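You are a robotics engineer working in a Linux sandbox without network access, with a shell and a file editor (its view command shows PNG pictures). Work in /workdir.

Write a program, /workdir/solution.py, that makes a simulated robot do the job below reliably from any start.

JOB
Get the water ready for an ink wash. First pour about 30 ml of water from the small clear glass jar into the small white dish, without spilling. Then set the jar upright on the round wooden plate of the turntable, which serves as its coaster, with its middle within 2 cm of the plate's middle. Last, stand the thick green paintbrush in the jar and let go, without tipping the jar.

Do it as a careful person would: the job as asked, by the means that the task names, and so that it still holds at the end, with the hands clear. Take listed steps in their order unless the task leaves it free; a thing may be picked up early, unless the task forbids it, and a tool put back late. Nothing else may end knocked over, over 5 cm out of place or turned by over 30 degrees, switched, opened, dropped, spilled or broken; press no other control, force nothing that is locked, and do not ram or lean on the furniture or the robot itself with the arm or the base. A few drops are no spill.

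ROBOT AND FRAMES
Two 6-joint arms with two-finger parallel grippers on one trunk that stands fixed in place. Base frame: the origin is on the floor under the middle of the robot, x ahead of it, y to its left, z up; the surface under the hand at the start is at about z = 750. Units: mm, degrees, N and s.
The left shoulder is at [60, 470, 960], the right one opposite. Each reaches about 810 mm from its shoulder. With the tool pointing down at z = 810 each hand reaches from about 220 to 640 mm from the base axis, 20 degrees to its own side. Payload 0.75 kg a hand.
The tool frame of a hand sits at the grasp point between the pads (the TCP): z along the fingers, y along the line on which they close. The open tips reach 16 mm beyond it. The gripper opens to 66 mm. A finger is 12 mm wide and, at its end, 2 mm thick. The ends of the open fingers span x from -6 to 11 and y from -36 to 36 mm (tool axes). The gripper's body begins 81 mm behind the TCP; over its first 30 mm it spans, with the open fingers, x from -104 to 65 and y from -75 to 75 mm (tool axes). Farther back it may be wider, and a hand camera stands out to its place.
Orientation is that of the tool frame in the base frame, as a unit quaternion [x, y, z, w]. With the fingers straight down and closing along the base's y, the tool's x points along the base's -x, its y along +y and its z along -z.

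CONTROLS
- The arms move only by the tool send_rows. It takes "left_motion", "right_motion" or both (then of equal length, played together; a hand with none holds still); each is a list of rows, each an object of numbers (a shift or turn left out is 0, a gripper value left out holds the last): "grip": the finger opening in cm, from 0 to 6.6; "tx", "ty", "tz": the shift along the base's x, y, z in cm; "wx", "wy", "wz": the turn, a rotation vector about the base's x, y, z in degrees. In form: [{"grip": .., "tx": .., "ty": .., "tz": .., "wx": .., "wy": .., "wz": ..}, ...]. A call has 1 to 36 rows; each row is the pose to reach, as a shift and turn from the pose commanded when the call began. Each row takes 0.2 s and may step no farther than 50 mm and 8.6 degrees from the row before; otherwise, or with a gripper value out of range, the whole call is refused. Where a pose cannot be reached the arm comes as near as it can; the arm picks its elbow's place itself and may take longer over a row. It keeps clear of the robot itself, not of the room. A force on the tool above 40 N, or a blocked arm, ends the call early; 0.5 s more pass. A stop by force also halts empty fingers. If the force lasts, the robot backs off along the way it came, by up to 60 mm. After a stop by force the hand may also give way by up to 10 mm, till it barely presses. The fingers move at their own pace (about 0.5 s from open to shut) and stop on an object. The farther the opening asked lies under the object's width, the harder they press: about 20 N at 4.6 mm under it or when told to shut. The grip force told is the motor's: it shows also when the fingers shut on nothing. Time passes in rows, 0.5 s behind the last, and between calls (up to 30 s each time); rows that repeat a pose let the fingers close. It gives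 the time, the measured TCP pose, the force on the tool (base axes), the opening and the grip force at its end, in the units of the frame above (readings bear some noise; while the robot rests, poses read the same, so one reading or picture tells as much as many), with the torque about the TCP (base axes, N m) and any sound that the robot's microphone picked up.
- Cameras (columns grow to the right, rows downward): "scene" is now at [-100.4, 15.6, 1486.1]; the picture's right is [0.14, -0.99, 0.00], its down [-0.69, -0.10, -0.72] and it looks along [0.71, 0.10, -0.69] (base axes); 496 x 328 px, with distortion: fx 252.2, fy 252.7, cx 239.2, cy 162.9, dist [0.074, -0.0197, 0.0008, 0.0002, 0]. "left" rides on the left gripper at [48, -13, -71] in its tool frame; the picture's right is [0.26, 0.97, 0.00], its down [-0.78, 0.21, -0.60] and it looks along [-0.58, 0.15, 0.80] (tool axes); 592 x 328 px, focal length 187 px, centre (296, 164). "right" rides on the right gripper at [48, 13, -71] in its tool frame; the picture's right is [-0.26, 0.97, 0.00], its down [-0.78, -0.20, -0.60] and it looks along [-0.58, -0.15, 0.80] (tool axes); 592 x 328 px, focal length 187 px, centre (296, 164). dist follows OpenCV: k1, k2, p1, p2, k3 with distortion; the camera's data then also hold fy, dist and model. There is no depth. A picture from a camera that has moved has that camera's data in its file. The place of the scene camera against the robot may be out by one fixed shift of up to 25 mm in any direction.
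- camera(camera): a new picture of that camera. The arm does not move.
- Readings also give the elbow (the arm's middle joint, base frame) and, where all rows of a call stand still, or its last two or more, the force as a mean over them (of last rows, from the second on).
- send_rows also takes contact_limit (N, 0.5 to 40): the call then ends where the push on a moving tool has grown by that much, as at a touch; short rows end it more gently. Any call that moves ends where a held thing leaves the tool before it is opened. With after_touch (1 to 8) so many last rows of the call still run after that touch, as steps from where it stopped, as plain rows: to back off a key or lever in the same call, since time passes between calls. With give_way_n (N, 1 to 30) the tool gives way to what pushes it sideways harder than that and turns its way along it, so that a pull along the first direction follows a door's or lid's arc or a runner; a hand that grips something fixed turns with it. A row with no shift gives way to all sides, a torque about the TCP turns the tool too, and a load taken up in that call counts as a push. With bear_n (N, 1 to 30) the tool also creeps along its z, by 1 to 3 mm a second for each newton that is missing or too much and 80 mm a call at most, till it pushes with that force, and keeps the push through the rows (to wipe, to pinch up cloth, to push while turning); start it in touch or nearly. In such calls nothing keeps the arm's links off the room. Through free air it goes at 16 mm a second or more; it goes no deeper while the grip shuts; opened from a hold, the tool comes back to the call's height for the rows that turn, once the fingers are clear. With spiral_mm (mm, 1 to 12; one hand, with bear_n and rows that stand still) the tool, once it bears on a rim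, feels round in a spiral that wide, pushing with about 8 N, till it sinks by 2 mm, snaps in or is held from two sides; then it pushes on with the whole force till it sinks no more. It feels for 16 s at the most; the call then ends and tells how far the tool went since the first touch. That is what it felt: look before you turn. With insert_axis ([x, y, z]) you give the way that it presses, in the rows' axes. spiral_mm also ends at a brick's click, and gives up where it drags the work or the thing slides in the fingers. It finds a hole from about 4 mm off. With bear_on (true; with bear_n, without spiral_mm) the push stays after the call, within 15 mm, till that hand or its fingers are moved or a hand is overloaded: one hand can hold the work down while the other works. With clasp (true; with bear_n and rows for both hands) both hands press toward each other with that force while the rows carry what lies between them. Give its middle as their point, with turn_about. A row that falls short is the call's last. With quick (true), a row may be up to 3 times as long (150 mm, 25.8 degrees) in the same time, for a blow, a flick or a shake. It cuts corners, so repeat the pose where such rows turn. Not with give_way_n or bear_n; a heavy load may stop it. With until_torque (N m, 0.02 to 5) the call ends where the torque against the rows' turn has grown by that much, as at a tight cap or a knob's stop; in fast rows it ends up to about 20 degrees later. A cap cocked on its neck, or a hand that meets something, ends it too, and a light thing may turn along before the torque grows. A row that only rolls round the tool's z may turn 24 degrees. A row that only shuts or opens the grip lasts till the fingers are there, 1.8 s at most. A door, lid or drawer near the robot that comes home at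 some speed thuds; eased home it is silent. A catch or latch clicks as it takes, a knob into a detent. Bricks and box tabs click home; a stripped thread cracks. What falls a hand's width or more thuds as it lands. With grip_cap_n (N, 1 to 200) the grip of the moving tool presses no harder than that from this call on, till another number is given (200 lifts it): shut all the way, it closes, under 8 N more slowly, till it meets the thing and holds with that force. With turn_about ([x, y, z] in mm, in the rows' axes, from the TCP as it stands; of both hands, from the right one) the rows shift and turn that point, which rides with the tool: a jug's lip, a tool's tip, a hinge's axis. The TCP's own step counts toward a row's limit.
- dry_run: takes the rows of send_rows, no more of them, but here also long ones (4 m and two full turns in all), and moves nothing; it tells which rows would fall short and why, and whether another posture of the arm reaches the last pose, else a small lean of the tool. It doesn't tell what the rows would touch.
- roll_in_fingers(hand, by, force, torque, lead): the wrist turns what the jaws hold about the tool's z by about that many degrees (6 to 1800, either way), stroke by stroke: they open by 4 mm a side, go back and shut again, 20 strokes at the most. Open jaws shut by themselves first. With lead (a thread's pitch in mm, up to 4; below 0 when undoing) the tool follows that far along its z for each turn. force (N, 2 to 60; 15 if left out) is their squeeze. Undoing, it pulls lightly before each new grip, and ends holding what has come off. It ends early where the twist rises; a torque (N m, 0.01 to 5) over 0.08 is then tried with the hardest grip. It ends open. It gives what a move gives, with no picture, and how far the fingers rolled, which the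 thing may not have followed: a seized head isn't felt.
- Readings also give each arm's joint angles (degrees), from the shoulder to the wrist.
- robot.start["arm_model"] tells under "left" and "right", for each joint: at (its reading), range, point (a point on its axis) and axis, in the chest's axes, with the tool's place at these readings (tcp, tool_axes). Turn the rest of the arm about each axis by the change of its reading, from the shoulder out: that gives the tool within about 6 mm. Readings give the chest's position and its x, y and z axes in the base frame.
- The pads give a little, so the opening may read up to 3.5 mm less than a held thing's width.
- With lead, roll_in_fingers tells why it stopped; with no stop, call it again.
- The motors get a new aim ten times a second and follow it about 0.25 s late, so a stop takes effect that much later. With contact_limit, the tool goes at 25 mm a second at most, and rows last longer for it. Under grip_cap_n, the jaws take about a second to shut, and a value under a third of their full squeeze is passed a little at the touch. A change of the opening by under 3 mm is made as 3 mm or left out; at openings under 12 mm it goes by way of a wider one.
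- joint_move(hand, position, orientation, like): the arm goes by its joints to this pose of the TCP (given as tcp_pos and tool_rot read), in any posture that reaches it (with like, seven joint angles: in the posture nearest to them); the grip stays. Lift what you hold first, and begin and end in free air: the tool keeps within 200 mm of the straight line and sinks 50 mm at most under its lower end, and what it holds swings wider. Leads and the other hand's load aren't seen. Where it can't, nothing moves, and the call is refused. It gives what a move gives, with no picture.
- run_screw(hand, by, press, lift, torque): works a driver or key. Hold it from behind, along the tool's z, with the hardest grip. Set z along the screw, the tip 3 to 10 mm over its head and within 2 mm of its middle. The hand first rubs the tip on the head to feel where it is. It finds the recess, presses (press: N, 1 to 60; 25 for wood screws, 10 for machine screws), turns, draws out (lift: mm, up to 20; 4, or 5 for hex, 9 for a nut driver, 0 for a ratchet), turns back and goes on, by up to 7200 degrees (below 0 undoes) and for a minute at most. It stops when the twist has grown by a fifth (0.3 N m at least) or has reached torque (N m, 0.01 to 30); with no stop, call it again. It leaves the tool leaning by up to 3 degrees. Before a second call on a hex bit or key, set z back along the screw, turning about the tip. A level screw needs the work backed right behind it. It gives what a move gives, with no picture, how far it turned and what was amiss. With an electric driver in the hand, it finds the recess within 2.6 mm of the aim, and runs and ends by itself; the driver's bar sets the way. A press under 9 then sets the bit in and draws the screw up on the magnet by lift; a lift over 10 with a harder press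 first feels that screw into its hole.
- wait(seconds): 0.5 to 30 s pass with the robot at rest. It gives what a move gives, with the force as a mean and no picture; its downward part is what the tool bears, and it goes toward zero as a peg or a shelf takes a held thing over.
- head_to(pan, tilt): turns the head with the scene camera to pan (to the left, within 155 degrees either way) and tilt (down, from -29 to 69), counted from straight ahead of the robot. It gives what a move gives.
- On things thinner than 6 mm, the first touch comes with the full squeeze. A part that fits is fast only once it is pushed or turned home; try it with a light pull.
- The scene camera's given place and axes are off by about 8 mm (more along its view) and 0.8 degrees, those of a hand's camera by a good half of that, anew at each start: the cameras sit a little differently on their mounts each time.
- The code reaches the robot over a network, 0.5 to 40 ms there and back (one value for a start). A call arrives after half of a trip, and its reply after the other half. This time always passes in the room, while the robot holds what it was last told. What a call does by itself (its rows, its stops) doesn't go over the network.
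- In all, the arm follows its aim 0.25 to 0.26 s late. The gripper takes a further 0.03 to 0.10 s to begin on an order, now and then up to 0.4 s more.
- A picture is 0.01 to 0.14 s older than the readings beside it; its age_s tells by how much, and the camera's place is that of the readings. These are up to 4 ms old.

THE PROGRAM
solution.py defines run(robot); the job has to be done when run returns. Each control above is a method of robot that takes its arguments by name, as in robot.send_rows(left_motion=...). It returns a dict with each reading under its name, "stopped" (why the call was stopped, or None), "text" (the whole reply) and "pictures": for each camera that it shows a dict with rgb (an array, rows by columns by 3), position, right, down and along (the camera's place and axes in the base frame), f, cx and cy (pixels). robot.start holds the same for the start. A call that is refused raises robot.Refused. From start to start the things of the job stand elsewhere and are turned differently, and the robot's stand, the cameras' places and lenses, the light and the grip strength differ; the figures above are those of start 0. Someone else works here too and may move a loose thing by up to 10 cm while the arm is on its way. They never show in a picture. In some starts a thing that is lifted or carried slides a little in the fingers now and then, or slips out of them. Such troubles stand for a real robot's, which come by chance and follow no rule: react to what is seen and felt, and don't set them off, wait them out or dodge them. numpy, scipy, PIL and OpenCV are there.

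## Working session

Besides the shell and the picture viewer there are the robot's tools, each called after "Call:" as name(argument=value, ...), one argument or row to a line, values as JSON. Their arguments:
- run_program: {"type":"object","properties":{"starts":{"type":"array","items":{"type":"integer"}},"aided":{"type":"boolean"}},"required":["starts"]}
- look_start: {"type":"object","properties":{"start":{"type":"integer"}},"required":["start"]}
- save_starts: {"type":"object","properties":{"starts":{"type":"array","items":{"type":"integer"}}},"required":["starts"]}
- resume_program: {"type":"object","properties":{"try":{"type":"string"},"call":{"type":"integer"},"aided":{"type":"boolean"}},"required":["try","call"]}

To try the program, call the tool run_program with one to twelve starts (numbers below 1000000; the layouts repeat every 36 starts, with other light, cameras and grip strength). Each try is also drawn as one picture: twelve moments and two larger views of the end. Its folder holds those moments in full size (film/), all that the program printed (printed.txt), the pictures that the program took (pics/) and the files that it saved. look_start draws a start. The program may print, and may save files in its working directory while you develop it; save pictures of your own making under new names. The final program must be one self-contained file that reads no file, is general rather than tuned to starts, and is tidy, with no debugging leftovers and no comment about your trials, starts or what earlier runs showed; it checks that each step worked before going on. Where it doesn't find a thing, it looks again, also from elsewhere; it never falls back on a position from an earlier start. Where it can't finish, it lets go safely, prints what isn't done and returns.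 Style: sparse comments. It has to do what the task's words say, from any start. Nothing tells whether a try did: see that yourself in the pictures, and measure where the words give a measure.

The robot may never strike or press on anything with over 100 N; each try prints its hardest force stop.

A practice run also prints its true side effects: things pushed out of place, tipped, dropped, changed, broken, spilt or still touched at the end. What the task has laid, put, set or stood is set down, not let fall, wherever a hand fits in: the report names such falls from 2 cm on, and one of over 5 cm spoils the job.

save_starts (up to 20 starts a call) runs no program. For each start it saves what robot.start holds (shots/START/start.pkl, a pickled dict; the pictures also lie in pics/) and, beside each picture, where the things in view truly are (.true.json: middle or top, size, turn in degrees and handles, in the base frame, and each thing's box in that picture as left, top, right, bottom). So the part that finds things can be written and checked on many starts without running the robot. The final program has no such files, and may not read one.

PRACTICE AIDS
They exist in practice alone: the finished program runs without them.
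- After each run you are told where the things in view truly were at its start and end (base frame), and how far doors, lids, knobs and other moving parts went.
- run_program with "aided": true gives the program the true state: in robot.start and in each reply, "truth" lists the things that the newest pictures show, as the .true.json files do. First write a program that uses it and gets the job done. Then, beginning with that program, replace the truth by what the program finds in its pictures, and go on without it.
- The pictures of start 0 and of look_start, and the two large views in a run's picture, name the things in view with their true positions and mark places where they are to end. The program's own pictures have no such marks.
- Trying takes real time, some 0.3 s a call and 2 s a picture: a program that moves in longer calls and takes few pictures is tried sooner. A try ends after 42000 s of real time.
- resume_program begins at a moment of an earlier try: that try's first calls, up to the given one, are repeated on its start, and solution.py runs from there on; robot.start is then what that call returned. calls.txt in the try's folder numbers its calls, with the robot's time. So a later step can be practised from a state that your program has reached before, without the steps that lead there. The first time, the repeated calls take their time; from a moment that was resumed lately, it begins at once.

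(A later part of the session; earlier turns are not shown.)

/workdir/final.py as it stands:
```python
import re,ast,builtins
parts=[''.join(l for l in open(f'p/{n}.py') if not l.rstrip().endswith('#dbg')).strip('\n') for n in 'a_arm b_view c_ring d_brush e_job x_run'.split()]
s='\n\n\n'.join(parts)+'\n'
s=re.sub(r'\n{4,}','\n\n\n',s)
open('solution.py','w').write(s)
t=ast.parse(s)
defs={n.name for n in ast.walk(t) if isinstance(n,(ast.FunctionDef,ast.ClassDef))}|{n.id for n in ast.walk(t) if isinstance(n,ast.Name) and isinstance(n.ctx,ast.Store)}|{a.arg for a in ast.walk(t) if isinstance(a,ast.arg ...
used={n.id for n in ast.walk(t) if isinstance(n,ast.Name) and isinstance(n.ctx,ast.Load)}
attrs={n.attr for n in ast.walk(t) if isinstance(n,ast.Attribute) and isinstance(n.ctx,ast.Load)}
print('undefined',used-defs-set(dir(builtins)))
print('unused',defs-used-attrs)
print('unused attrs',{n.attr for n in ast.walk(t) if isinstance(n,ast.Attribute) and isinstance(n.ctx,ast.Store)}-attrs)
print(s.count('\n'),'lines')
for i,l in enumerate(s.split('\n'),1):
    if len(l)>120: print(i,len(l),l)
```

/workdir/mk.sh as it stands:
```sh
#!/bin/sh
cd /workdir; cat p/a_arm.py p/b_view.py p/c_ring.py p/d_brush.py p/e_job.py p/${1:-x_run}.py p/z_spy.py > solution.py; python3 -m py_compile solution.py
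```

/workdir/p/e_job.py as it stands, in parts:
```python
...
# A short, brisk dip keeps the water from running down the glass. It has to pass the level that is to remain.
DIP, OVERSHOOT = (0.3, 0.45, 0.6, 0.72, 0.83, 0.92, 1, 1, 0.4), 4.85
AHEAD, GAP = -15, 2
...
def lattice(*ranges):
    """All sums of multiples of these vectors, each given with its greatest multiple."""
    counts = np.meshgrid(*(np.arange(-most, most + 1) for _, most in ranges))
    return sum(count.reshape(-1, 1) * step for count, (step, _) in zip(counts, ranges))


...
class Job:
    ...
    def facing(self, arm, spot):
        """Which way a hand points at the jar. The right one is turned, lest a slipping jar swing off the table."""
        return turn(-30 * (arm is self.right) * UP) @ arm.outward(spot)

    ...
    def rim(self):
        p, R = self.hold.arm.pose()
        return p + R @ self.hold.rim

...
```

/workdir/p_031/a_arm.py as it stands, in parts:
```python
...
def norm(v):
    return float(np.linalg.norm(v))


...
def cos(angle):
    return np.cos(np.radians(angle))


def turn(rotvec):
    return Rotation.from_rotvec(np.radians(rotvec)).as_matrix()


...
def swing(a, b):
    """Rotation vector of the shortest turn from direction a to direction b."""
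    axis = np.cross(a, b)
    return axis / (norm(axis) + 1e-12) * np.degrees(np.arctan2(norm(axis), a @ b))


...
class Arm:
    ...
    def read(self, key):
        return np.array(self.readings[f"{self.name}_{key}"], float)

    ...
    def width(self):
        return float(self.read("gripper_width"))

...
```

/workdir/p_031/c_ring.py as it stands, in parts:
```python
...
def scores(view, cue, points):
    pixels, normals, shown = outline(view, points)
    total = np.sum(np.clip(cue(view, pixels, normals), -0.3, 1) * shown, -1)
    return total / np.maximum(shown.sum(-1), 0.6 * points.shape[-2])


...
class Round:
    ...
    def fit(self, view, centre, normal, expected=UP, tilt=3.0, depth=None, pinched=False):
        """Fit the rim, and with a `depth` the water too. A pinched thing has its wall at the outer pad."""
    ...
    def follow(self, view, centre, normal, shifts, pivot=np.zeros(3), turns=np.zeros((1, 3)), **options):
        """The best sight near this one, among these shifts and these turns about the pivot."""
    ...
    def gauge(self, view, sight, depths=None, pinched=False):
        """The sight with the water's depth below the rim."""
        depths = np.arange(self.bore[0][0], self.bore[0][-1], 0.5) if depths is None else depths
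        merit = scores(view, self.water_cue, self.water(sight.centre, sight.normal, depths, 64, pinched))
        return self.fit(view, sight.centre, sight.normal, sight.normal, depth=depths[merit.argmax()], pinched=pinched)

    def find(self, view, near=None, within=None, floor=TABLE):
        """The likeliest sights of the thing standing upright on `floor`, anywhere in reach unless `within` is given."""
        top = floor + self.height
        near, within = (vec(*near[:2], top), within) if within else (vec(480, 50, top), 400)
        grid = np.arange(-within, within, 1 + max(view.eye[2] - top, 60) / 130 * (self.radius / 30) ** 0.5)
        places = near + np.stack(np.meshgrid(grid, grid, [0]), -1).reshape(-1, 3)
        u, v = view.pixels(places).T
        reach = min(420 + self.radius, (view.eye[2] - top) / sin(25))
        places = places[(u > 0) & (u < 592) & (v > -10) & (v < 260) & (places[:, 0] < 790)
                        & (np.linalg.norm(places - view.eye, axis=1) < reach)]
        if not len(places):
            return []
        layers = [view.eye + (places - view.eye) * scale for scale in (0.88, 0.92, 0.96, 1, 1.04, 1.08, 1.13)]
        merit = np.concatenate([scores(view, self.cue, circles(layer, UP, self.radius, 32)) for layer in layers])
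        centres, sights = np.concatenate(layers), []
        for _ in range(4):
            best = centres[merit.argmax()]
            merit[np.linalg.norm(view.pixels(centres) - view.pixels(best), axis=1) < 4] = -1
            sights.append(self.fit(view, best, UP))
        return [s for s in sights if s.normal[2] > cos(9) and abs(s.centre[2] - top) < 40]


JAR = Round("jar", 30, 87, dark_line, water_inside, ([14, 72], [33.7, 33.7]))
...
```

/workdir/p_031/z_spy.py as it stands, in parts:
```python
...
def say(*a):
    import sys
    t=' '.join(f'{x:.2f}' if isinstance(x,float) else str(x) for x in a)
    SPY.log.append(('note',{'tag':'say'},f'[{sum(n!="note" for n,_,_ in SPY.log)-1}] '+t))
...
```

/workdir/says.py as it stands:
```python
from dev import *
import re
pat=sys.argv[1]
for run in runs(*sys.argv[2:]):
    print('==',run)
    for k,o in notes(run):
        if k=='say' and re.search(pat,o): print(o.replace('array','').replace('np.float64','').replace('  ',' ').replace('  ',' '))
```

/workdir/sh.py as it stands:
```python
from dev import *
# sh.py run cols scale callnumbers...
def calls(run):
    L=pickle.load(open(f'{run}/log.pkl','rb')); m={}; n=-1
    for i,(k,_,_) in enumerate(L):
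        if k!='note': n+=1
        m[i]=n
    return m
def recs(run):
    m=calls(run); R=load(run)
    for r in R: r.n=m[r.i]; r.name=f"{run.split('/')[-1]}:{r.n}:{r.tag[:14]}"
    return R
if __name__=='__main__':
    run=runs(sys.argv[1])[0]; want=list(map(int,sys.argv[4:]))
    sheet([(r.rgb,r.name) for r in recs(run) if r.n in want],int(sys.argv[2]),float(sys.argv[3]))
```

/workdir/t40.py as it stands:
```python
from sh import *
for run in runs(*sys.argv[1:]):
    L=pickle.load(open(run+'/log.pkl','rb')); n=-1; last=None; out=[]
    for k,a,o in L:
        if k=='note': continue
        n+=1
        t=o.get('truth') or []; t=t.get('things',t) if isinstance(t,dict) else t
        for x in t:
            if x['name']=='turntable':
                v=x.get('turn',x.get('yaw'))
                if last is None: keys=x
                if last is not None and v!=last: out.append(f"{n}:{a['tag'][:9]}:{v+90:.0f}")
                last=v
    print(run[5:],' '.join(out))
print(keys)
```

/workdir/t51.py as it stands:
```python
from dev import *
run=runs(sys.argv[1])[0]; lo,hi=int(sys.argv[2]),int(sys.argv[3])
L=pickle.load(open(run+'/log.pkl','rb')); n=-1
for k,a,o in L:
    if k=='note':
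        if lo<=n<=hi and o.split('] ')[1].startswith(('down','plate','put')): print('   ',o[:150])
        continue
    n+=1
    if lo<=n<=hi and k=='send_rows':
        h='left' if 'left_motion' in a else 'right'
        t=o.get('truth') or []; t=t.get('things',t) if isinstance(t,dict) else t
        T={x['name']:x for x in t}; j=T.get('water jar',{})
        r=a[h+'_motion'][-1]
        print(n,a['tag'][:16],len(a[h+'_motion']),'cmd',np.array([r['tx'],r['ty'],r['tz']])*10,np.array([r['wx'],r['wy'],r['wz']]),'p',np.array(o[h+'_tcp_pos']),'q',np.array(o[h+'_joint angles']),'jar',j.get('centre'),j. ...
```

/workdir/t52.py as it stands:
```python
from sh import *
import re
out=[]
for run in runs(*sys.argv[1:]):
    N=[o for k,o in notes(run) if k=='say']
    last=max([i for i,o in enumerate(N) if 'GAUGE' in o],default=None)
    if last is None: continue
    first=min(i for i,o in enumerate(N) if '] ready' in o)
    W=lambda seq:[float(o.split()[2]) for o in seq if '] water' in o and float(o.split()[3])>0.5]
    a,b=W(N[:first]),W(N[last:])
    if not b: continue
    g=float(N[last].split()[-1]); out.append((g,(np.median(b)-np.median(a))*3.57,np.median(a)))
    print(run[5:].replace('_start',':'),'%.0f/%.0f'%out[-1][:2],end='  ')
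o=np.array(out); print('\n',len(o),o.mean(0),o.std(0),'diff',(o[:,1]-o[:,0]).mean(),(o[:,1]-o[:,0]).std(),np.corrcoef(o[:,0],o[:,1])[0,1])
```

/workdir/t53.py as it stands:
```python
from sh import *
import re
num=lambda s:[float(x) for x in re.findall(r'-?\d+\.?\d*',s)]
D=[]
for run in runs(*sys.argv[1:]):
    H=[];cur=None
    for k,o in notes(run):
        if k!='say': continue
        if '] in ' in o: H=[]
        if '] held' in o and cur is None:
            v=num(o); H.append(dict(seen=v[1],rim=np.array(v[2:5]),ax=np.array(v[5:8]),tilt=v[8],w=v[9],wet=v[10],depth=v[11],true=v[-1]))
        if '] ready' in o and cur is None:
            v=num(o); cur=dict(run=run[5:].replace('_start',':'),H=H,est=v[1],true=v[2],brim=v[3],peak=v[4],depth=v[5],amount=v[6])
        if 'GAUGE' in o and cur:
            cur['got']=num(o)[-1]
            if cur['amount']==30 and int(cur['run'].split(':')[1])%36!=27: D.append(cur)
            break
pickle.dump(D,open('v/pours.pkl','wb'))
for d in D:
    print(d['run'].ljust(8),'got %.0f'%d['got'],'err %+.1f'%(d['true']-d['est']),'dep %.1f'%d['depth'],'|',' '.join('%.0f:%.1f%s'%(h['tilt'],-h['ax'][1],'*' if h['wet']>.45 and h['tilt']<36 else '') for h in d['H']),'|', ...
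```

```bash
cd /workdir && ls runs | tail -3 && grep -n "def watch_jar" -A28 p/e_job.py | cut -c1-170 && cat t56.py vB.py
```

```text
032_start77
032_start80
032_start85
219:    def watch_jar(self):
220-        """Measure anew how the jar sits in the fingers."""
221-        arm = self.hold.arm
222-        if arm.width() < 1.5:
223-            raise Lost
224-        view, (p, R) = View(arm), arm.pose()
225-        rim, axis, inward = self.rim(), R @ self.hold.axis, R[:, 1]
226-        sight, shifted = JAR.fit(view, rim, axis, axis, pinched=True), abs(arm.width() - self.hold.width) > 0.25
227-        if shifted or sight.seen < 0.85 * self.hold.seen:
228-            out = np.cross(inward, axis)
229-            turns = lattice((4 * inward, 4), (3.5 * out, 4)) + 7 * arm.side * self.facing(arm, rim)
230-            shifts = lattice((1.7 * axis, 8), (2.2 * out, 3), (1.5 * inward, 1)) - 8 * axis
231-            slid = JAR.follow(view, rim, axis, shifts, p, turns, tilt=8, pinched=True)
232-            sight = slid if slid.seen > sight.seen + 0.05 else sight
233-        seen, water = sight.seen, JAR.gauge(view, sight, np.arange(33, 52, 0.5), pinched=True)
234-        if sight.normal[2] > cos(36):
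235-            sight = water if water.wet > 0.45 else sight
236-        elif not shifted and norm(swing(axis, sight.normal)) < 4:
237-            # Without the water's edge, the rim tells the axis less well than it is known already.
238-            sight = JAR.fit(view, sight.centre, axis, axis, tilt=0.02, pinched=True)
239-        say('held', seen, (sight.centre - p) @ R, 'axis', sight.normal @ R * 57.3, 'tilt', norm(swing(UP, sight.normal)), 'w', arm.width(), 'wet', water.wet, water.de
240-        self.hold = self.hold._replace(width=arm.width())
241-        if seen < 0.2:
242-            raise Lost
243-        self.hold = Hold(arm, (sight.centre - p) @ R, sight.normal @ R, arm.width(), seen)
244-        return view
245-
246-    def check_grip(self, most):
247-        """The jar has to be taken anew once its rim has slid to `most` mm beyond the TCP."""
from rp import *
from multiprocessing import Pool
D=pickle.load(open('v/rp.pkl','rb'))
def one(i):
    d=D[i]
    S=code('a_arm','b_view','c_ring','d_brush','e_job'); S.say=lambda*a:log.append(a); S.SPY=types.SimpleNamespace(truth={})
    if len(sys.argv)>1: exec(open(sys.argv[1]).read(),S.__dict__)
    log=[]
    J=S.Job.__new__(S.Job); J.depth=d['depth']; J.right=None
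    a=mkview(S,d,d['V'][0]); p,R=a.pose()
    s=S.JAR.follow(S.View(a),p+R@np.array(d['held'][0][2:5]),S.UP,S.cube(1.1,6),tilt=4)
    J.hold=S.Hold(a,(s.centre-p)@R,S.UP@R,0,1); ys=[-J.hold.axis[1]*57.3]; er=[]; wet=[]
    for v in d['V'][1:]:
        a=mkview(S,d,v); J.hold=J.hold._replace(arm=a); J.watch_jar(); ys.append(-J.hold.axis[1]*57.3); wet.append(log[-1][10])
    p,R=a.pose(); t=lambda ax:np.degrees(np.arccos((R@ax)[2]/np.linalg.norm(ax)))
    dl=t(d['used'])-J.tilt()
    return d['got']+3.5*(dl+4.85-d['over']),d['true']-d['est']+dl,ys,wet,d['depth']
with Pool(2) as P: O=P.map(one,range(len(D)))
g=np.array([o[:2]+o[4:] for o in O])
for d,o in zip(D,O):
    if abs(o[0]-np.median(g[:,0]))>4 or min(o[3][:-1])<.45: print(d['run'].ljust(8),'got %.0f -> %.0f err %+.1f dep %.1f'%(d['got'],o[0],o[1],o[4]),np.array(o[2]),' '.join('%.2f'%w for w in o[3]))
print('mean',g.mean(0),'sd',g.std(0).round(2).tolist(),'range',g[:,0].min().round(),g[:,0].max().round(),'dry looks',sum(w<.45 for o in O for w in o[3][:-1]))
b=np.polyfit(g[:,2]-38.8,g[:,0],1); print('depth slope',b,'sd',(g[:,0]-np.polyval(b,g[:,2]-38.8)).std())
_g=Round.gauge
def gauge(self, view, sight, depths=None, pinched=False):
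    guesses=[]
    u=unit(np.cross(sight.normal,view.tool[:,1])); 
    for R in turn(lattice((1.5*u,2),(1.5*np.cross(u,sight.normal),2))):
        n=R@sight.normal
        merit = scores(view, self.water_cue, self.water(sight.centre, n, depths, 64, pinched))
        guesses.append((merit.max(),n,depths[merit.argmax()]))
    guesses.sort(key=lambda g:-g[0])
    return max((self.fit(view, sight.centre, n, sight.normal, depth=d, pinched=pinched) for _,n,d in guesses[:3]),key=lambda s:s.wet+s.seen)
Round.gauge=gauge
```

```bash
cd /workdir && python3 - <<'E'
s=open('p/c_ring.py').read()
old=s[s.index('    def gauge(self'):s.index('    def find(self')]
new='''    def gauge(self, view, sight, depths=None, turns=np.zeros((1, 3)), pinched=False):
        """The sight with the water's depth below the rim, and the axis, among these turns, that suits the water."""
        depths, guesses = np.arange(self.bore[0][0], self.bore[0][-1], 0.5) if depths is None else depths, []
        for normal in turn(turns) @ sight.normal:
            merit = scores(view, self.water_cue, self.water(sight.centre, normal, depths, 64, pinched))
            guesses.append((merit.max(), normal, depths[merit.argmax()]))
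        guesses.sort(key=lambda guess: -guess[0])
        return max((self.fit(view, sight.centre, n, sight.normal, depth=d, pinched=pinched) for _, n, d in guesses[:3]),
                   key=lambda s: s.seen + s.wet)

'''
s=s.replace(old,new); open('p/c_ring.py','w').write(s)
s=open('p/e_job.py').read()
old=s[s.index('        rim, axis, inward = self.rim()'):s.index("        say('held'")]
new='''        rim, axis, inward = self.rim(), R @ self.hold.axis, R[:, 1]
        out, shifted = np.cross(inward, axis), abs(arm.width() - self.hold.width) > 0.25
        sight = JAR.fit(view, rim, axis, axis, pinched=True)
        if shifted or sight.seen < 0.85 * self.hold.seen:
            turns = lattice((4 * inward, 4), (3.5 * out, 4)) + 7 * arm.side * self.facing(arm, rim)
            shifts = lattice((1.7 * axis, 8), (2.2 * out, 3), (1.5 * inward, 1)) - 8 * axis
            slid = JAR.follow(view, rim, axis, shifts, p, turns, tilt=8, pinched=True)
            sight = slid if slid.seen > sight.seen + 0.05 else sight
        seen, water = sight.seen, sight
        if sight.normal[2] > cos(36):
            water = JAR.gauge(view, sight, np.arange(33, 52, 0.5), lattice((1.5 * inward, 2), (1.5 * out, 2)), True)
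            sight = water if water.wet > 0.45 else sight
        elif not shifted and norm(swing(axis, sight.normal)) < 4:
            # Without the water's edge, the rim tells the axis less well than it is known already.
            sight = JAR.fit(view, sight.centre, axis, axis, tilt=0.02, pinched=True)
'''
s=s.replace(old,new); open('p/e_job.py','w').write(s)
E
cat > vC.py <<'E'
import inspect
src=open('p/e_job.py').read()
src=src[src.index('    def watch_jar'):src.index('    def check_grip')]
src=src.replace("lattice((1.5 * inward, 2), (1.5 * out, 2))","lattice((2 * inward, 3), (2 * out, 3))")
exec('class X:\n'+src); Job.watch_jar=X.watch_jar
E
cat > vD.py <<'E'
src=open('p/e_job.py').read()
src=src[src.index('    def watch_jar'):src.index('    def check_grip')]
src=src.replace("cos(36)","cos(50)")
exec('class X:\n'+src); Job.watch_jar=X.watch_jar
E
export OMP_NUM_THREADS=1; echo == B; python3 t56.py | tail -22; for v in vC vD; do echo == $v; python3 t56.py $v.py | tail -14; done
```

```text
== B
018:36   got 29 -> 25 err -0.3 dep 38.2 [14.5 15.4 15.6 15.4 15.5 15.5] 0.73 0.74 0.59 0.78 0.00
019:41   got 34 -> 29 err +0.1 dep 41.2 [14.9 13.2 15.7 15.8 15.6 15.6 15.6] 0.59 0.47 0.59 0.58 0.00 0.00
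019:43   got 28 -> 25 err +0.3 dep 38.4 [14.7 15.4 15.4 15.5 16.  16. ] 0.55 0.75 0.63 0.56 0.00
021:58   got 37 -> 37 err +0.6 dep 39.3 [14.7 15.7 15.7 15.1 16.2 16.2] 0.51 0.58 0.57 0.61 0.00
028:91   got 29 -> 34 err +1.0 dep 39.3 [14.6 16.1 16.8 16.7 17.3 17.3] 0.55 0.59 0.64 0.56 0.00
028:95   got 33 -> 36 err +1.0 dep 38.4 [15.  17.  17.1 16.7 16.6 18.8] 0.66 0.58 0.71 0.69 0.00
028:97   got 33 -> 29 err +0.6 dep 39.7 [14.6 16.2 16.2 16.2 16.8 16.8 16.8] 0.58 0.62 0.57 0.73 0.00 0.00
029:103  got 29 -> 30 err +0.9 dep 39.0 [14.8 18.7 19.  16.9 17.3 17.3 17.9] 0.67 0.58 0.72 0.63 0.00 0.00
029:110  got 32 -> 34 err +0.4 dep 39.8 [14.9 16.4 16.4 16.7 17.1 18.1] 0.65 0.69 0.58 0.52 0.00
031:109  got 19 -> 25 err +0.6 dep 36.1 [14.6 14.7 13.7 13.5 13.7 13.7] 0.68 0.68 0.62 0.68 0.00
031:301  got 37 -> 35 err -0.7 dep 40.0 [14.5 16.1 17.4 16.8 17.  17. ] 0.58 0.44 0.57 0.71 0.00
031:303  got 44 -> 38 err +1.4 dep 39.7 [14.7 17.1 17.4 15.7 17.1 17.1] 0.57 0.64 0.58 0.49 0.00
032:109  got 25 -> 25 err +0.8 dep 36.1 [14.8 15.1 14.  13.7 14.  14. ] 0.57 0.70 0.59 0.68 0.00
mean [29.6  0.1 38.8] sd [2.61, 0.66, 1.19] range 25.0 38.0 dry looks 4
depth slope [ 0.9 29.6] sd 2.372523016428094
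== vC
026:85   got 36 -> 33 err +0.2 dep 40.4 [14.8 17.9 17.2 17.6 17.6 17.6] 0.41 0.64 0.51 0.72 0.00
026:86   got 30 -> 34 err +1.2 dep 38.3 [14.7 16.8 16.4 16.7 16.8 17.1 17.1] 0.58 0.58 0.57 0.57 0.66 0.00
028:95   got 33 -> 33 err +0.2 dep 38.4 [15.  16.9 16.9 16.7 17.  18. ] 0.63 0.60 0.69 0.64 0.00
028:97   got 33 -> 29 err +0.5 dep 39.7 [14.6 16.2 16.2 16.3 16.8 16.8 16.8] 0.59 0.59 0.70 0.74 0.00 0.00
029:101  got 30 -> 33 err +0.6 dep 38.6 [14.8 17.  17.8 17.  18.4 18.4] 0.65 0.58 0.63 0.61 0.00
029:103  got 29 -> 30 err +1.0 dep 39.0 [14.8 17.3 17.  16.9 17.3 17.3 18.1] 0.65 0.60 0.70 0.62 0.00 0.00
031:109  got 19 -> 25 err +0.6 dep 36.1 [14.6 14.6 13.7 13.4 13.7 13.7] 0.68 0.71 0.61 0.67 0.00
031:301  got 37 -> 35 err -0.7 dep 40.0 [14.5 16.1 16.4 16.8 17.1 17.1] 0.58 0.58 0.58 0.75 0.00
031:303  got 44 -> 34 err +0.3 dep 39.7 [14.7 15.3 16.3 17.1 16.1 16.1] 0.60 0.57 0.62 0.58 0.00
031:307  got 29 -> 34 err +0.5 dep 39.6 [14.6 15.8 15.4 17.7 18.4 18.4] 0.67 0.64 0.62 0.53 0.00
032:85   got 33 -> 33 err -0.9 dep 40.3 [14.8 17.1 16.2 17.2 17.7 17.7] 0.42 0.51 0.59 0.72 0.00
032:109  got 25 -> 25 err +0.8 dep 36.1 [14.8 15.1 14.  13.7 13.9 13.9] 0.57 0.70 0.59 0.68 0.00
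mean [29.5  0.1 38.8] sd [2.46, 0.64, 1.19] range 25.0 37.0 dry looks 6
depth slope [ 0.8 29.5] sd 2.2509829767201786
== vD
019:43   got 28 -> 27 err +0.9 dep 38.4 [14.7 15.4 15.4 15.5 16.  16.6] 0.55 0.75 0.63 0.56 0.48
019:46   got 27 -> 39 err +3.2 dep 39.1 [15.  15.9 16.2 16.1 16.1 19. ] 0.61 0.75 0.59 0.64 0.54
021:58   got 37 -> 37 err +0.8 dep 39.3 [14.7 15.7 15.7 15.1 16.2 16.4] 0.51 0.58 0.57 0.61 0.45
026:77   got 37 -> 38 err +0.9 dep 41.4 [15.2 17.3 17.7 16.8 17.3 16.7 18.6] 0.69 0.50 0.62 0.65 0.57 0.52
026:83   got 30 -> 38 err +1.7 dep 39.1 [14.5 16.1 16.3 15.9 15.8 18.7] 0.63 0.59 0.67 0.56 0.51
028:97   got 33 -> 38 err +3.0 dep 39.7 [14.6 16.2 16.2 16.2 16.8 19.  19.1] 0.58 0.62 0.57 0.73 0.58 0.50
029:103  got 29 -> 34 err +2.0 dep 39.0 [14.8 18.7 19.  16.9 17.3 17.6 19. ] 0.67 0.58 0.72 0.63 0.41 0.47
031:109  got 19 -> 27 err +1.2 dep 36.1 [14.6 14.7 13.7 13.5 13.7 14.3] 0.68 0.68 0.62 0.68 0.48
031:300  got 39 -> 40 err +1.8 dep 38.7 [14.7 16.  16.4 15.3 15.3 17.6] 0.62 0.62 0.62 0.66 0.52
031:301  got 37 -> 38 err +0.2 dep 40.0 [14.5 16.1 17.4 16.8 17.  17.9] 0.58 0.44 0.57 0.71 0.54
031:303  got 44 -> 44 err +3.3 dep 39.7 [14.7 17.1 17.4 15.7 17.1 18.9] 0.57 0.64 0.58 0.49 0.39
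032:109  got 25 -> 28 err +1.7 dep 36.1 [14.8 15.1 14.  13.7 14.  14.8] 0.57 0.70 0.59 0.68 0.55
mean [33.2  1.1 38.8] sd [2.9, 0.76, 1.19] range 27.0 44.0 dry looks 2
depth slope [ 1.2 33.2] sd 2.5246831631420763
```

```bash
cd /workdir && sed -i 's/lattice((1.5 \* inward, 2), (1.5 \* out, 2))/lattice((2 * inward, 3), (2 * out, 3))/; s/1, 1, 0.4), 4.85/1, 1, 0.4), 4.9/' p/e_job.py && python3 final.py && ./mk.sh && grep -n "OVERSHOOT =\|lattice((2 \* inward" p/e_job.py
```

```text
undefined set()
unused {'__init__', 'run', None, '_'}
unused attrs set()
1142 lines
9:DIP, OVERSHOOT = (0.3, 0.45, 0.6, 0.72, 0.83, 0.92, 1, 1, 0.4), 4.9
235:            water = JAR.gauge(view, sight, np.arange(33, 52, 0.5), lattice((2 * inward, 3), (2 * out, 3)), True)
```

Call:
run_program(
  starts=[303,300,77,109,58,302,304,305,308,309],
  aided=true,
)

```text
start 303: the program ran to its end; ended at 328 s after 223 calls; force stops 0; side effects: none; picture: runs/033_start303/film.png
truly, at the start (base frame, mm): water jar middle [402.0, 96.0, 794.0], turned -1.0 degrees; mixing dish middle [547.0, 302.0, 765.0], turned -78.0 degrees; turntable top [470.0, -150.0, 795.0], turned -90.0 degrees; ink brush middle [470.0, -300.0, 756.0], turned -90.0 degrees; turntable plate middle [470.0, -150.0, 788.0], turned to -0.0 degrees (shut 0.0, open 360.0)
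truly, at the end (base frame, mm): water jar middle [475.0, -152.0, 839.0], turned -13.0 degrees; mixing dish middle [547.0, 302.0, 765.0], turned -78.0 degrees; turntable top [470.0, -150.0, 795.0], turned -95.0 degrees; ink brush middle [482.0, -136.0, 880.0], turned -94.0 degrees; turntable plate middle [470.0, -150.0, 788.0], turned to -5.4 degrees (shut 0.0, open 360.0)
truly, parts that move: turntable plate turns from 0 (shut) to 360 (open) degrees: -0 at the start, -5.5 to -0 on the way, -5.4 at the end
The dish holds about 34 ml.
recover 149 ['place_brush']

start 300: the program ran to its end; ended at 304 s after 218 calls; force stops 0; side effects: none; picture: runs/033_start300/film.png
truly, at the start (base frame, mm): water jar middle [467.0, 70.0, 794.0], turned -104.0 degrees; mixing dish middle [372.0, 345.0, 765.0], turned 67.0 degrees; turntable top [420.0, -100.0, 795.0], turned -90.0 degrees; ink brush middle [420.0, -250.0, 756.0], turned -90.0 degrees; turntable plate middle [420.0, -100.0, 788.0], turned to -0.0 degrees (shut 0.0, open 360.0)
truly, at the end (base frame, mm): water jar middle [420.0, -102.0, 839.0], turned -115.0 degrees; mixing dish middle [372.0, 345.0, 765.0], turned 67.0 degrees; turntable top [420.0, -100.0, 795.0], turned -92.0 degrees; ink brush middle [424.0, -84.0, 880.0], turned 147.0 degrees; turntable plate middle [420.0, -100.0, 788.0], turned to -1.8 degrees (shut 0.0, open 360.0)
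truly, parts that move: turntable plate turns from 0 (shut) to 360 (open) degrees: -0 at the start, -1.9 to -0 on the way, -1.8 at the end
The dish holds about 42 ml.
   STOP 124 stopped in row 10 (right hand): the held thing left the tool; the commanded pose is now the measured one
recover 124 ['place_brush', 'go']

start 77: the program ran to its end; ended at 279 s after 194 calls; force stops 0; side effects: none; picture: runs/033_start77/film.png
truly, at the start (base frame, mm): water jar middle [629.0, 137.0, 794.0], turned 9.0 degrees; mixing dish middle [528.0, 305.0, 765.0], turned 106.0 degrees; turntable top [520.0, -100.0, 795.0], turned -90.0 degrees; ink brush middle [520.0, -250.0, 756.0], turned -90.0 degrees; turntable plate middle [520.0, -100.0, 788.0], turned to -0.0 degrees (shut 0.0, open 360.0)
truly, at the end (base frame, mm): water jar middle [521.0, -98.0, 839.0], turned 23.0 degrees; mixing dish middle [528.0, 305.0, 765.0], turned 106.0 degrees; turntable top [520.0, -100.0, 795.0], turned -54.0 degrees; ink brush middle [523.0, -80.0, 880.0], turned -65.0 degrees
truly, parts that move: turntable plate turns from 0 (shut) to 360 (open) degrees: -0 at the start, -5.7 to 36.6 on the way, 36.4 at the end
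The dish holds about 32 ml.
recover 80 ['place_jar', 'take_jar', 'check_grip']

start 109: the program ran to its end; ended at 213 s after 145 calls; force stops 0; side effects: none; picture: runs/033_start109/film.png
truly, at the start (base frame, mm): water jar middle [373.0, 127.0, 794.0], turned 153.0 degrees; mixing dish middle [558.0, 302.0, 765.0], turned -18.0 degrees; turntable top [470.0, -100.0, 795.0], turned -90.0 degrees; ink brush middle [470.0, -250.0, 756.0], turned -90.0 degrees; turntable plate middle [470.0, -100.0, 788.0], turned to -0.0 degrees (shut 0.0, open 360.0)
truly, at the end (base frame, mm): water jar middle [468.0, -98.0, 839.0], turned 146.0 degrees; mixing dish middle [558.0, 302.0, 765.0], turned -18.0 degrees; turntable top [470.0, -100.0, 795.0], turned -92.0 degrees; ink brush middle [474.0, -80.0, 880.0], turned -69.0 degrees; turntable plate middle [470.0, -100.0, 788.0], turned to -2.2 degrees (shut 0.0, open 360.0)
truly, parts that move: turntable plate turns from 0 (shut) to 360 (open) degrees: -0 at the start, -2.6 to 0.3 on the way, -2.2 at the end
The dish holds about 27 ml.

start 58: the program ran to its end; ended at 246 s after 173 calls; force stops 0; side effects: none; picture: runs/033_start58/film.png
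truly, at the start (base frame, mm): water jar middle [444.0, 154.0, 794.0], turned 165.0 degrees; mixing dish middle [455.0, 290.0, 765.0], turned 9.0 degrees; turntable top [470.0, -150.0, 795.0], turned -90.0 degrees; ink brush middle [470.0, -300.0, 756.0], turned -90.0 degrees; turntable plate middle [470.0, -150.0, 788.0], turned to -0.0 degrees (shut 0.0, open 360.0)
truly, at the end (base frame, mm): water jar middle [474.0, -145.0, 839.0], turned 155.0 degrees; mixing dish middle [455.0, 290.0, 765.0], turned 9.0 degrees; turntable top [470.0, -150.0, 795.0], turned -81.0 degrees; ink brush middle [485.0, -130.0, 880.0], turned -93.0 degrees; turntable plate middle [470.0, -150.0, 788.0], turned to 8.5 degrees (shut 0.0, open 360.0)
truly, parts that move: turntable plate turns from 0 (shut) to 360 (open) degrees: -0 at the start, -0 to 8.5 on the way, 8.5 at the end
The dish holds about 34 ml.
recover 79 ['place_jar', 'carry', 'check_grip']

start 302: the program ran to its end; ended at 201 s after 138 calls; force stops 0; side effects: none; picture: runs/033_start302/film.png
truly, at the start (base frame, mm): water jar middle [411.0, 146.0, 794.0], turned -116.0 degrees; mixing dish middle [359.0, 347.0, 765.0], turned -19.0 degrees; turntable top [420.0, -50.0, 795.0], turned -90.0 degrees; ink brush middle [420.0, -200.0, 756.0], turned -90.0 degrees; turntable plate middle [420.0, -50.0, 788.0], turned to -0.0 degrees (shut 0.0, open 360.0)
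truly, at the end (base frame, mm): water jar middle [419.0, -49.0, 839.0], turned -137.0 degrees; mixing dish middle [359.0, 347.0, 765.0], turned -19.0 degrees; turntable top [420.0, -50.0, 795.0], turned -92.0 degrees; ink brush middle [421.0, -31.0, 880.0], turned -74.0 degrees
truly, parts that move: turntable plate turns from 0 (shut) to 360 (open) degrees: -0 at the start, -2.9 to -0 on the way, -1.8 at the end
The dish holds about 29 ml.

start 304: the program ran to its end; ended at 207 s after 136 calls; force stops 0; side effects: none; picture: runs/033_start304/film.png
truly, at the start (base frame, mm): water jar middle [559.0, 96.0, 794.0], turned 149.0 degrees; mixing dish middle [423.0, 292.0, 765.0], turned -47.0 degrees; turntable top [470.0, -100.0, 795.0], turned -90.0 degrees; ink brush middle [470.0, -250.0, 756.0], turned -90.0 degrees; turntable plate middle [470.0, -100.0, 788.0], turned to -0.0 degrees (shut 0.0, open 360.0)
truly, at the end (base frame, mm): water jar middle [472.0, -98.0, 839.0], turned 119.0 degrees; mixing dish middle [423.0, 292.0, 765.0], turned -47.0 degrees; turntable top [470.0, -100.0, 795.0], turned -90.0 degrees; ink brush middle [480.0, -81.0, 880.0], turned -51.0 degrees; turntable plate middle [470.0, -100.0, 788.0], turned to -0.2 degrees (shut 0.0, open 360.0)
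truly, parts that move: turntable plate turns from 0 (shut) to 360 (open) degrees: -0 at the start, -0.2 to 0.7 on the way, -0.2 at the end
The dish holds about 32 ml.

start 305: the program ran to its end; ended at 205 s after 138 calls; force stops 0; side effects: none; picture: runs/033_start305/film.png
truly, at the start (base frame, mm): water jar middle [377.0, 104.0, 794.0], turned -3.0 degrees; mixing dish middle [487.0, 263.0, 765.0], turned -43.0 degrees; turntable top [470.0, -50.0, 795.0], turned -90.0 degrees; ink brush middle [470.0, -200.0, 756.0], turned -90.0 degrees; turntable plate middle [470.0, -50.0, 788.0], turned to -0.0 degrees (shut 0.0, open 360.0)
truly, at the end (base frame, mm): water jar middle [465.0, -48.0, 839.0], turned -18.0 degrees; mixing dish middle [487.0, 263.0, 765.0], turned -43.0 degrees; turntable top [470.0, -50.0, 795.0], turned -85.0 degrees; ink brush middle [467.0, -29.0, 880.0], turned -83.0 degrees
truly, parts that move: turntable plate turns from 0 (shut) to 360 (open) degrees: -0 at the start, -0 to 5.3 on the way, 5.3 at the end
The dish holds about 30 ml.

start 308: the program ran to its end; ended at 235 s after 162 calls; force stops 0; side effects: none; picture: runs/033_start308/film.png
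truly, at the start (base frame, mm): water jar middle [488.0, 59.0, 794.0], turned 81.0 degrees; mixing dish middle [525.0, 208.0, 765.0], turned -70.0 degrees; turntable top [470.0, -150.0, 795.0], turned -90.0 degrees; ink brush middle [470.0, -300.0, 756.0], turned -90.0 degrees; turntable plate middle [470.0, -150.0, 788.0], turned to -0.0 degrees (shut 0.0, open 360.0)
truly, at the end (base frame, mm): water jar middle [473.0, -150.0, 839.0], turned 76.0 degrees; mixing dish middle [525.0, 208.0, 765.0], turned -70.0 degrees; turntable top [470.0, -150.0, 795.0], turned -98.0 degrees; ink brush middle [478.0, -132.0, 880.0], turned -83.0 degrees; turntable plate middle [470.0, -150.0, 788.0], turned to -8.3 degrees (shut 0.0, open 360.0)
truly, parts that move: turntable plate turns from 0 (shut) to 360 (open) degrees: -0 at the start, -8.4 to -0 on the way, -8.3 at the end
The dish holds about 30 ml.

start 309: the program ran to its end; ended at 208 s after 143 calls; force stops 0; side effects: none; picture: runs/033_start309/film.png
truly, at the start (base frame, mm): water jar middle [551.0, 87.0, 794.0], turned 38.0 degrees; mixing dish middle [551.0, 234.0, 765.0], turned -173.0 degrees; turntable top [470.0, -100.0, 795.0], turned -90.0 degrees; ink brush middle [470.0, -250.0, 756.0], turned -90.0 degrees; turntable plate middle [470.0, -100.0, 788.0], turned to -0.0 degrees (shut 0.0, open 360.0)
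truly, at the end (base frame, mm): water jar middle [469.0, -95.0, 839.0], turned 15.0 degrees; mixing dish middle [551.0, 234.0, 765.0], turned -173.0 degrees; turntable top [470.0, -100.0, 795.0], turned -93.0 degrees; ink brush middle [472.0, -77.0, 880.0], turned -75.0 degrees
truly, parts that move: turntable plate turns from 0 (shut) to 360 (open) degrees: -0 at the start, -2.8 to -0 on the way, -2.7 at the end
The dish holds about 32 ml.
```

```bash
cd /workdir && python3 t53.py 033; python3 t52.py 033; python3 says.py 'water|held|ready|GAUGE|tilt|in ' 033_start300 | head -22 | cut -c1-200; python3 says.py 'hang|end|low|line|RECOV|width' 033_start303 | cut -c1-220; python3 t40.py 033_start77 | head -1
```

```text
033:58   got 34 err +0.8 dep 38.9 | 1:15.7* 1:15.6* 1:16.2* 28:16.4* 44:16.4 | +0.5 +1.1
033:77   got 32 err -1.1 dep 41.5 | 3:17.9* 4:18.3* 1:17.7* 28:17.2* 46:17.2 | -1.0 -0.6
033:109  got 27 err +1.2 dep 36.7 | 1:15.4* 1:14.6* 1:14.4* 27:15.2* 42:15.2 | +0.9 +1.9
033:300  got 42 err +2.5 dep 38.7 | 2:16.2* 2:16.5* 2:16.6* 28:15.9* 44:15.9 45:18.3 | -0.2 +2.5
033:302  got 29 err -0.9 dep 38.9 | 1:16.3* 2:16.1* 0:16.4* 28:16.0* 44:16.0 | -0.3 -0.1
033:303  got 34 err +0.2 dep 38.9 | 1:13.3* 3:12.8* 2:13.1* 28:13.4* 44:13.4 | +0.2 +0.2
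033:304  got 32 err -1.4 dep 39.5 | 6:15.9* 2:16.6* 1:15.7* 27:16.5* 44:16.5 | -0.9 -0.4
033:305  got 30 err -0.4 dep 39.4 | 1:15.8* 1:16.0* 0:16.0* 1:16.2* 27:16.5* 44:16.5 | -0.2 -0.5
033:308  got 30 err +0.4 dep 38.6 | 1:15.2* 1:15.3* 1:15.6* 27:15.9* 44:15.9 | +0.8 +0.1
033:309  got 32 err +0.1 dep 40.0 | 1:15.5* 2:15.2* 1:15.8* 28:15.2* 45:15.2 | -0.4 +0.4
033:58 34/27  033:77 32/25  033:109 27/32  033:300 42/41  033:302 29/25  033:303 34/29  033:304 32/25  033:305 30/27  033:308 30/32  033:309 32/28  
 10 [32.  29.  39.1] [3.8 4.8 1.1] diff -3.017115000000002 3.843027767272185 0.6221513757425007
== runs/033_start300
[21] water 38.60 0.75 [-0.1 0.4 0. ]
[23] water 38.84 0.77 [-0.9 1.6 0. ]
[25] water 38.74 0.80 [-0.2 1. 0. ]
[27] in 0.78 [ 2.4 -0. 1.5] [ 0.2 -1.3 0. ] -1.22 [ 0. -0. 0. 0.9 0.7 -0.5]
[29] held 0.61 [-5.1 26. -9.7] axis [-22.9 -16.2 -50. ] tilt 1.50 w 5.10 wet 0.67 40.67 true [[465.0, 67.0, 795.0], 1]
[32] held 0.59 [-5. 25.8 -9.9] axis [-23.1 -16.5 -49.8] tilt 1.65 w 5.10 wet 0.65 40.14 true [[464.0, 67.0, 808.0], 2]
[38] held 0.57 [ -4.2 25.1 -11.1] axis [-23.9 -16.6 -49.4] tilt 1.64 w 5.10 wet 0.62 37.47 true [[326.0, 253.0, 827.0], 1]
[38] tilt 1.64 1 jar-dish error [-2.1 1.7 1.6]
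[40] held 0.64 [ -4.4 25.8 -10.2] axis [-23.2 -15.9 -49.9] tilt 28.33 w 4.80 wet 0.63 38.61 true [[356.0, 296.0, 850.0], 28]
[40] tilt 28.33 28 jar-dish error [-2. 1.1 -1.4]
[42] held 0.61 [ -4.2 25.5 -10.6] axis [-23.2 -15.9 -49.9] tilt 44.18 w 4.80 wet 0 None true [[349.0, 282.0, 828.0], 44]
[42] tilt 44.18 44 jar-dish error [-3. 1.7 -0.7]
[44] held 0.66 [ -3.8 25.7 -12.5] axis [-20.7 -18.3 -50.2] tilt 45.47 w 4.50 wet 0 None true [[349.0, 280.0, 809.0], 48]
[44] ready 45.47 48 brim 53.85 peak 63.92 depth 38.74 amount 30
[46] held 0.59 [ -3.3 25.4 -11.5] axis [-22.7 -16.4 -50. ] tilt 36.87 w 4.20 wet 0.55 44.47 true [[355.0, 291.0, 853.0], 37]
[65] GAUGE 1.00 8.84 41.63
[77] water 50.10 0.78 [ 0.1 0.4 -0. ]
[79] water 50.31 0.71 [-0.3 0.3 -0. ]
[81] water 50.28 0.62 [-0.5 0.1 -0. ]
[83] in 0.71 [ 1.4 -0.4 -0. ] [ 0.2 -0.5 0. ] 0.33 [ 0. -0.3 0.1 2.8 -1.8 1.4]
[85] held 0.54 [ -5. -26. -10.3] axis [-22.5 16.5 -50.1] tilt 1.79 w 4.20 wet 0.58 54.27 true [[386.0, 72.0, 795.0], 1]
== runs/033_start303
[119] width 9.50
[123] line [ 0.7 2.9 24.9] [-1.4 0.8 -0.1]
[125] line [-9. 2. 26.4] [-0.3 1.5 -0.2]
[125] hang [-9.8 9.8 29.2] [ 4.1 9.6 56.3] miss [ 10.9 -7.2 -14.5] [[472.0, -125.0, 1008.0], 10, [913.0, 1103.0]] [475.0, -152.0, 839.0] [ 472.3 -157.3 877.7]
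[130] line [ 3.4 7.6 21. ] [ 0.2 -0.1 0. ]
[132] line [ 1.4 3.3 21.7] [-0.2 1. -0.1]
[132] hang [ 0.3 9.4 22.7] [ 4. 7.6 56.7] miss [ 0.7 -7.5 -7.8] [[483.0, -132.0, 1002.0], 10, [906.0, 1097.0]] [475.0, -152.0, 839.0] [ 472.3 -157.3 877.7]
[137] line [-2.4 -3.9 7.8] [-1.6 0.9 -0.1]
[139] line [-1.2 0.8 7. ] [-0.3 1.7 -0.2]
[139] hang [-0.1 -5.6 5.4] [ 4.3 9.8 56.3] miss [1.3 8.2 9.4] [[482.0, -141.0, 984.0], 10, [889.0, 1079.0]] [475.0, -152.0, 839.0] [ 472.3 -157.3 877.7]
[144] line [ 4.1 8.9 21.8] [ 0.2 -0.1 0. ]
[146] line [ 5.5 4.2 22.4] [-0.2 0.8 -0.1]
[146] hang [ 4.5 8.7 22.3] [ 3.8 7.7 56.7] miss [-3.5 -6.7 -7.5] [[487.0, -132.0, 1002.0], 10, [907.0, 1097.0]] [475.0, -152.0, 839.0] [ 472.3 -157.3 877.7]
[149] RECOVER [' File "solution.py", line 1099, in place_brush', ' raise Lost'] ['attempt', 'work', 'place_brush']
[175] end False [[461.0, -298.0, 756.0], 92, [744.0, 769.0]]
[198] width 9.50
[202] line [-0.1 1.6 26.1] [-1.3 0.8 -0. ]
[204] line [-9.2 2.3 28.4] [-0.2 1.2 -0.2]
[204] hang [-9.8 8. 30.3] [ 3.8 9.6 56.4] miss [ 10.8 -5.5 -15.6] [[472.0, -127.0, 1009.0], 10, [914.0, 1105.0]] [475.0, -152.0, 839.0] [ 472.3 -157.3 877.7]
[207] line [ 2.5 5.5 14.2] [-0.5 0.3 -0. ]
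[209] line [ 0.6 2.2 14.8] [-0.3 1.4 -0.2]
[209] hang [-0.2 7.2 15.9] [ 4.3 8.4 56.5] miss [ 1.4 -5. -1.1] [[482.0, -132.0, 995.0], 10, [900.0, 1090.0]] [475.0, -152.0, 839.0] [ 472.3 -157.3 877.7]
[213] low [[476.0, -154.0, 898.0], 10, [803.0, 994.0]]
[219] end True [[482.0, -136.0, 880.0], 32, [794.0, 966.0]]
033_start77 122:touch_dow:-4 123:touch_dow:-6 124:release<s:-5 125:release<s:-4 178:go<place_:2 179:go<place_:35 181:release<p:37 182:release<p:36
```

```bash
cd /workdir && python3 t51.py 033_start303 126 148 | grep -v watch_mou | cut -c1-150; python3 says.py 'hang|end|low' 033_start77 | cut -c1-200;  python3 t51.py 033_start77 170 182 | grep -v watch_mou | cut -c1-200
```

```text
126 go<place_brush 3 cmd [ 11.6  -9.2 -13.6] [ 0.3 -0.1  0. ] p [ 491.1 -147.2 1042.6] q [  19.9   16.6    0.   106.6  106.7   54.9 -123. ] jar [475.0
127 go<place_brush 1 cmd [-0.6  3.6 -3.7] [-0.3  0.  -0.1] p [ 492.1 -146.3 1038.5] q [  20.    17.2    0.   106.6  107.    55.  -123.9] jar [475.0, -
128 go<place_brush 1 cmd [-4.5 -0.2 24.2] [ 1.  -1.9 -0. ] p [ 489.9 -145.1 1045.7] q [  20.2   16.3    0.   106.6  106.9   54.7 -123.1] jar [475.0, -
133 go<place_brush 2 cmd [  1.2  -9.3 -37. ] [-1.1  2.9  0.1] p [ 488.5 -152.4 1029.8] q [  19.3   17.3    0.   108.3  107.4   56.1 -125.4] jar [475.0
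134 go<place_brush 2 cmd [ 3.6 -0.1 37.8] [ 0.7 -3.1 -0.1] p [ 493.2 -151.6 1045.5] q [  19.3   16.3    0.   106.5  106.    55.2 -123. ] jar [475.0, -
135 go<place_brush 1 cmd [ -3.   -0.4 -33.7] [-0.7  3.1  0.1] p [ 490.  -152.6 1034.2] q [  19.2   17.     0.   107.8  107.    55.9 -124.6] jar [475.0
140 go<place_brush 2 cmd [ 0.3 10.3 37.4] [ 0.7 -3.1  0.2] p [ 491.5 -145.4 1049. ] q [  20.1   16.     0.   105.9  105.9   54.4 -122.1] jar [475.0, -
141 go<place_brush 1 cmd [ -1.4   0.5 -35.7] [-0.8  3.1  0.1] p [ 487.8 -144.6 1035.5] q [  20.3   17.2    0.   107.2  107.1   55.3 -124.3] jar [475.0
142 go<place_brush 1 cmd [ 5.6 -3.1 34.1] [ 0.7 -3.1 -0.4] p [ 492.6 -144.6 1046.5] q [  20.1   16.7    0.   105.6  106.    54.7 -122.2] jar [475.0, -
147 go<place_brush 2 cmd [ -7.   -7.5 -13.5] [0.1 0.7 0.1] p [ 488.9 -151.3 1039.6] q [  19.4   16.4    0.   107.5  106.5   55.7 -124.2] jar [475.0, -
148 go<place_brush 1 cmd [4.2 1.2 9.5] [ 0.1 -0.8  0.2] p [ 491.2 -151.  1044.3] q [  19.3   16.4    0.   106.7  106.1   55.8 -123.2] jar [475.0, -152
== runs/033_start77
[155] hang [ 4.8 -2.9 48.8] [ 1.7 11.3 56.1] miss [ -4.3 5.9 -34.1] [[524.0, -74.0, 1012.0], 9, [917.0, 1108.0]] [522.0, -99.0, 839.0] [509.2 -90. 880.7]
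[163] hang [-7.6 20.3 -0.7] [ 4.8 4.9 56.9] miss [ 8.9 -19. 15.6] [[521.0, -66.0, 979.0], 9, [883.0, 1074.0]] [522.0, -99.0, 839.0] [509.2 -90. 880.7]
[169] hang [12. -9.1 33.2] [ 2.3 9.2 56.5] miss [-11.4 11.5 -18.4] [[532.0, -85.0, 994.0], 9, [899.0, 1089.0]] [522.0, -99.0, 839.0] [509.2 -90. 880.7]
[175] hang [-1.1 7.8 14.6] [ 4.6 5.8 56.8] miss [ 2.3 -6.3 0.3] [[522.0, -72.0, 977.0], 9, [881.0, 1072.0]] [522.0, -99.0, 839.0] [509.2 -90. 880.7]
[180] low [[516.0, -89.0, 891.0], 13, [796.0, 986.0]]
[190] end True [[523.0, -80.0, 880.0], 32, [794.0, 966.0]]
170 go<place_brush 4 cmd [-16.6  11.7 -27.2] [-0.8  1.   0.1] p [ 508.6  -75.4 1001.1] q [  27.1   27.9    0.    93.1  101.9   48.6 -125.6] jar [522.0, -99.0, 839.0] 0 -18.0 -94.0
171 go<place_brush 1 cmd [ 5.6  3.5 11. ] [ 0.3 -0.8  0.1] p [ 512.1  -72.6 1005.8] q [  27.3   28.1    0.    91.6  100.8   48.2 -124. ] jar [522.0, -99.0, 839.0] 0 -18.0 -94.0
176 go<place_brush 1 cmd [ -2.5 -10.8  18.3] [ 0.8 -1.1  0.1] p [ 512.9  -78.4 1007. ] q [  26.6   27.7    0.    92.1  100.6   48.9 -124.1] jar [522.0, -99.0, 839.0] 0 -18.0 -94.0
177 go<place_brush 13 cmd [ -10.5   -9.3 -121.4] [-0.6  2.3  0.6] p [500.8 -88.2 920.1] q [  25.9   36.     0.    98.6  112.1   54.9 -142.4] jar [522.0, -99.0, 839.0] 0 -18.0 -94.0
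178 go<place_brush 2 cmd [ 5.7  3.3 -4.5] [ 0.5 -1.1  0.1] p [505.2 -85.8 918.2] q [  25.9   37.4    0.    97.4  113.4   55.7 -143.1] jar [522.0, -99.0, 839.0] 0 -12.0 -88.0
179 go<place_brush 2 cmd [ -8.5  -3.4 -16.3] [-0.5  1.1  0.1] p [502.9 -86.4 916.7] q [  25.9   37.7    0.    98.1  114.7   57.  -146.1] jar [521.0, -98.0, 839.0] 0 21.0 -55.0
181 release<place_br 3 cmd [0. 0. 0.] [0. 0. 0.] p [497.3 -90.  887.7] q [  25.8   39.7    0.    98.9  113.5   56.  -146. ] jar [521.0, -98.0, 839.0] 0 23.0 -53.0
182 release<place_br 7 cmd [-16.9 -65.3  33.6] [ 0.7 -2.1  0.6] p [ 478.8 -155.4  904.2] q [  18.3   32.4    0.   109.7  108.3   62.  -147.9] jar [521.0, -98.0, 839.0] 0 23.0 -54.0
```

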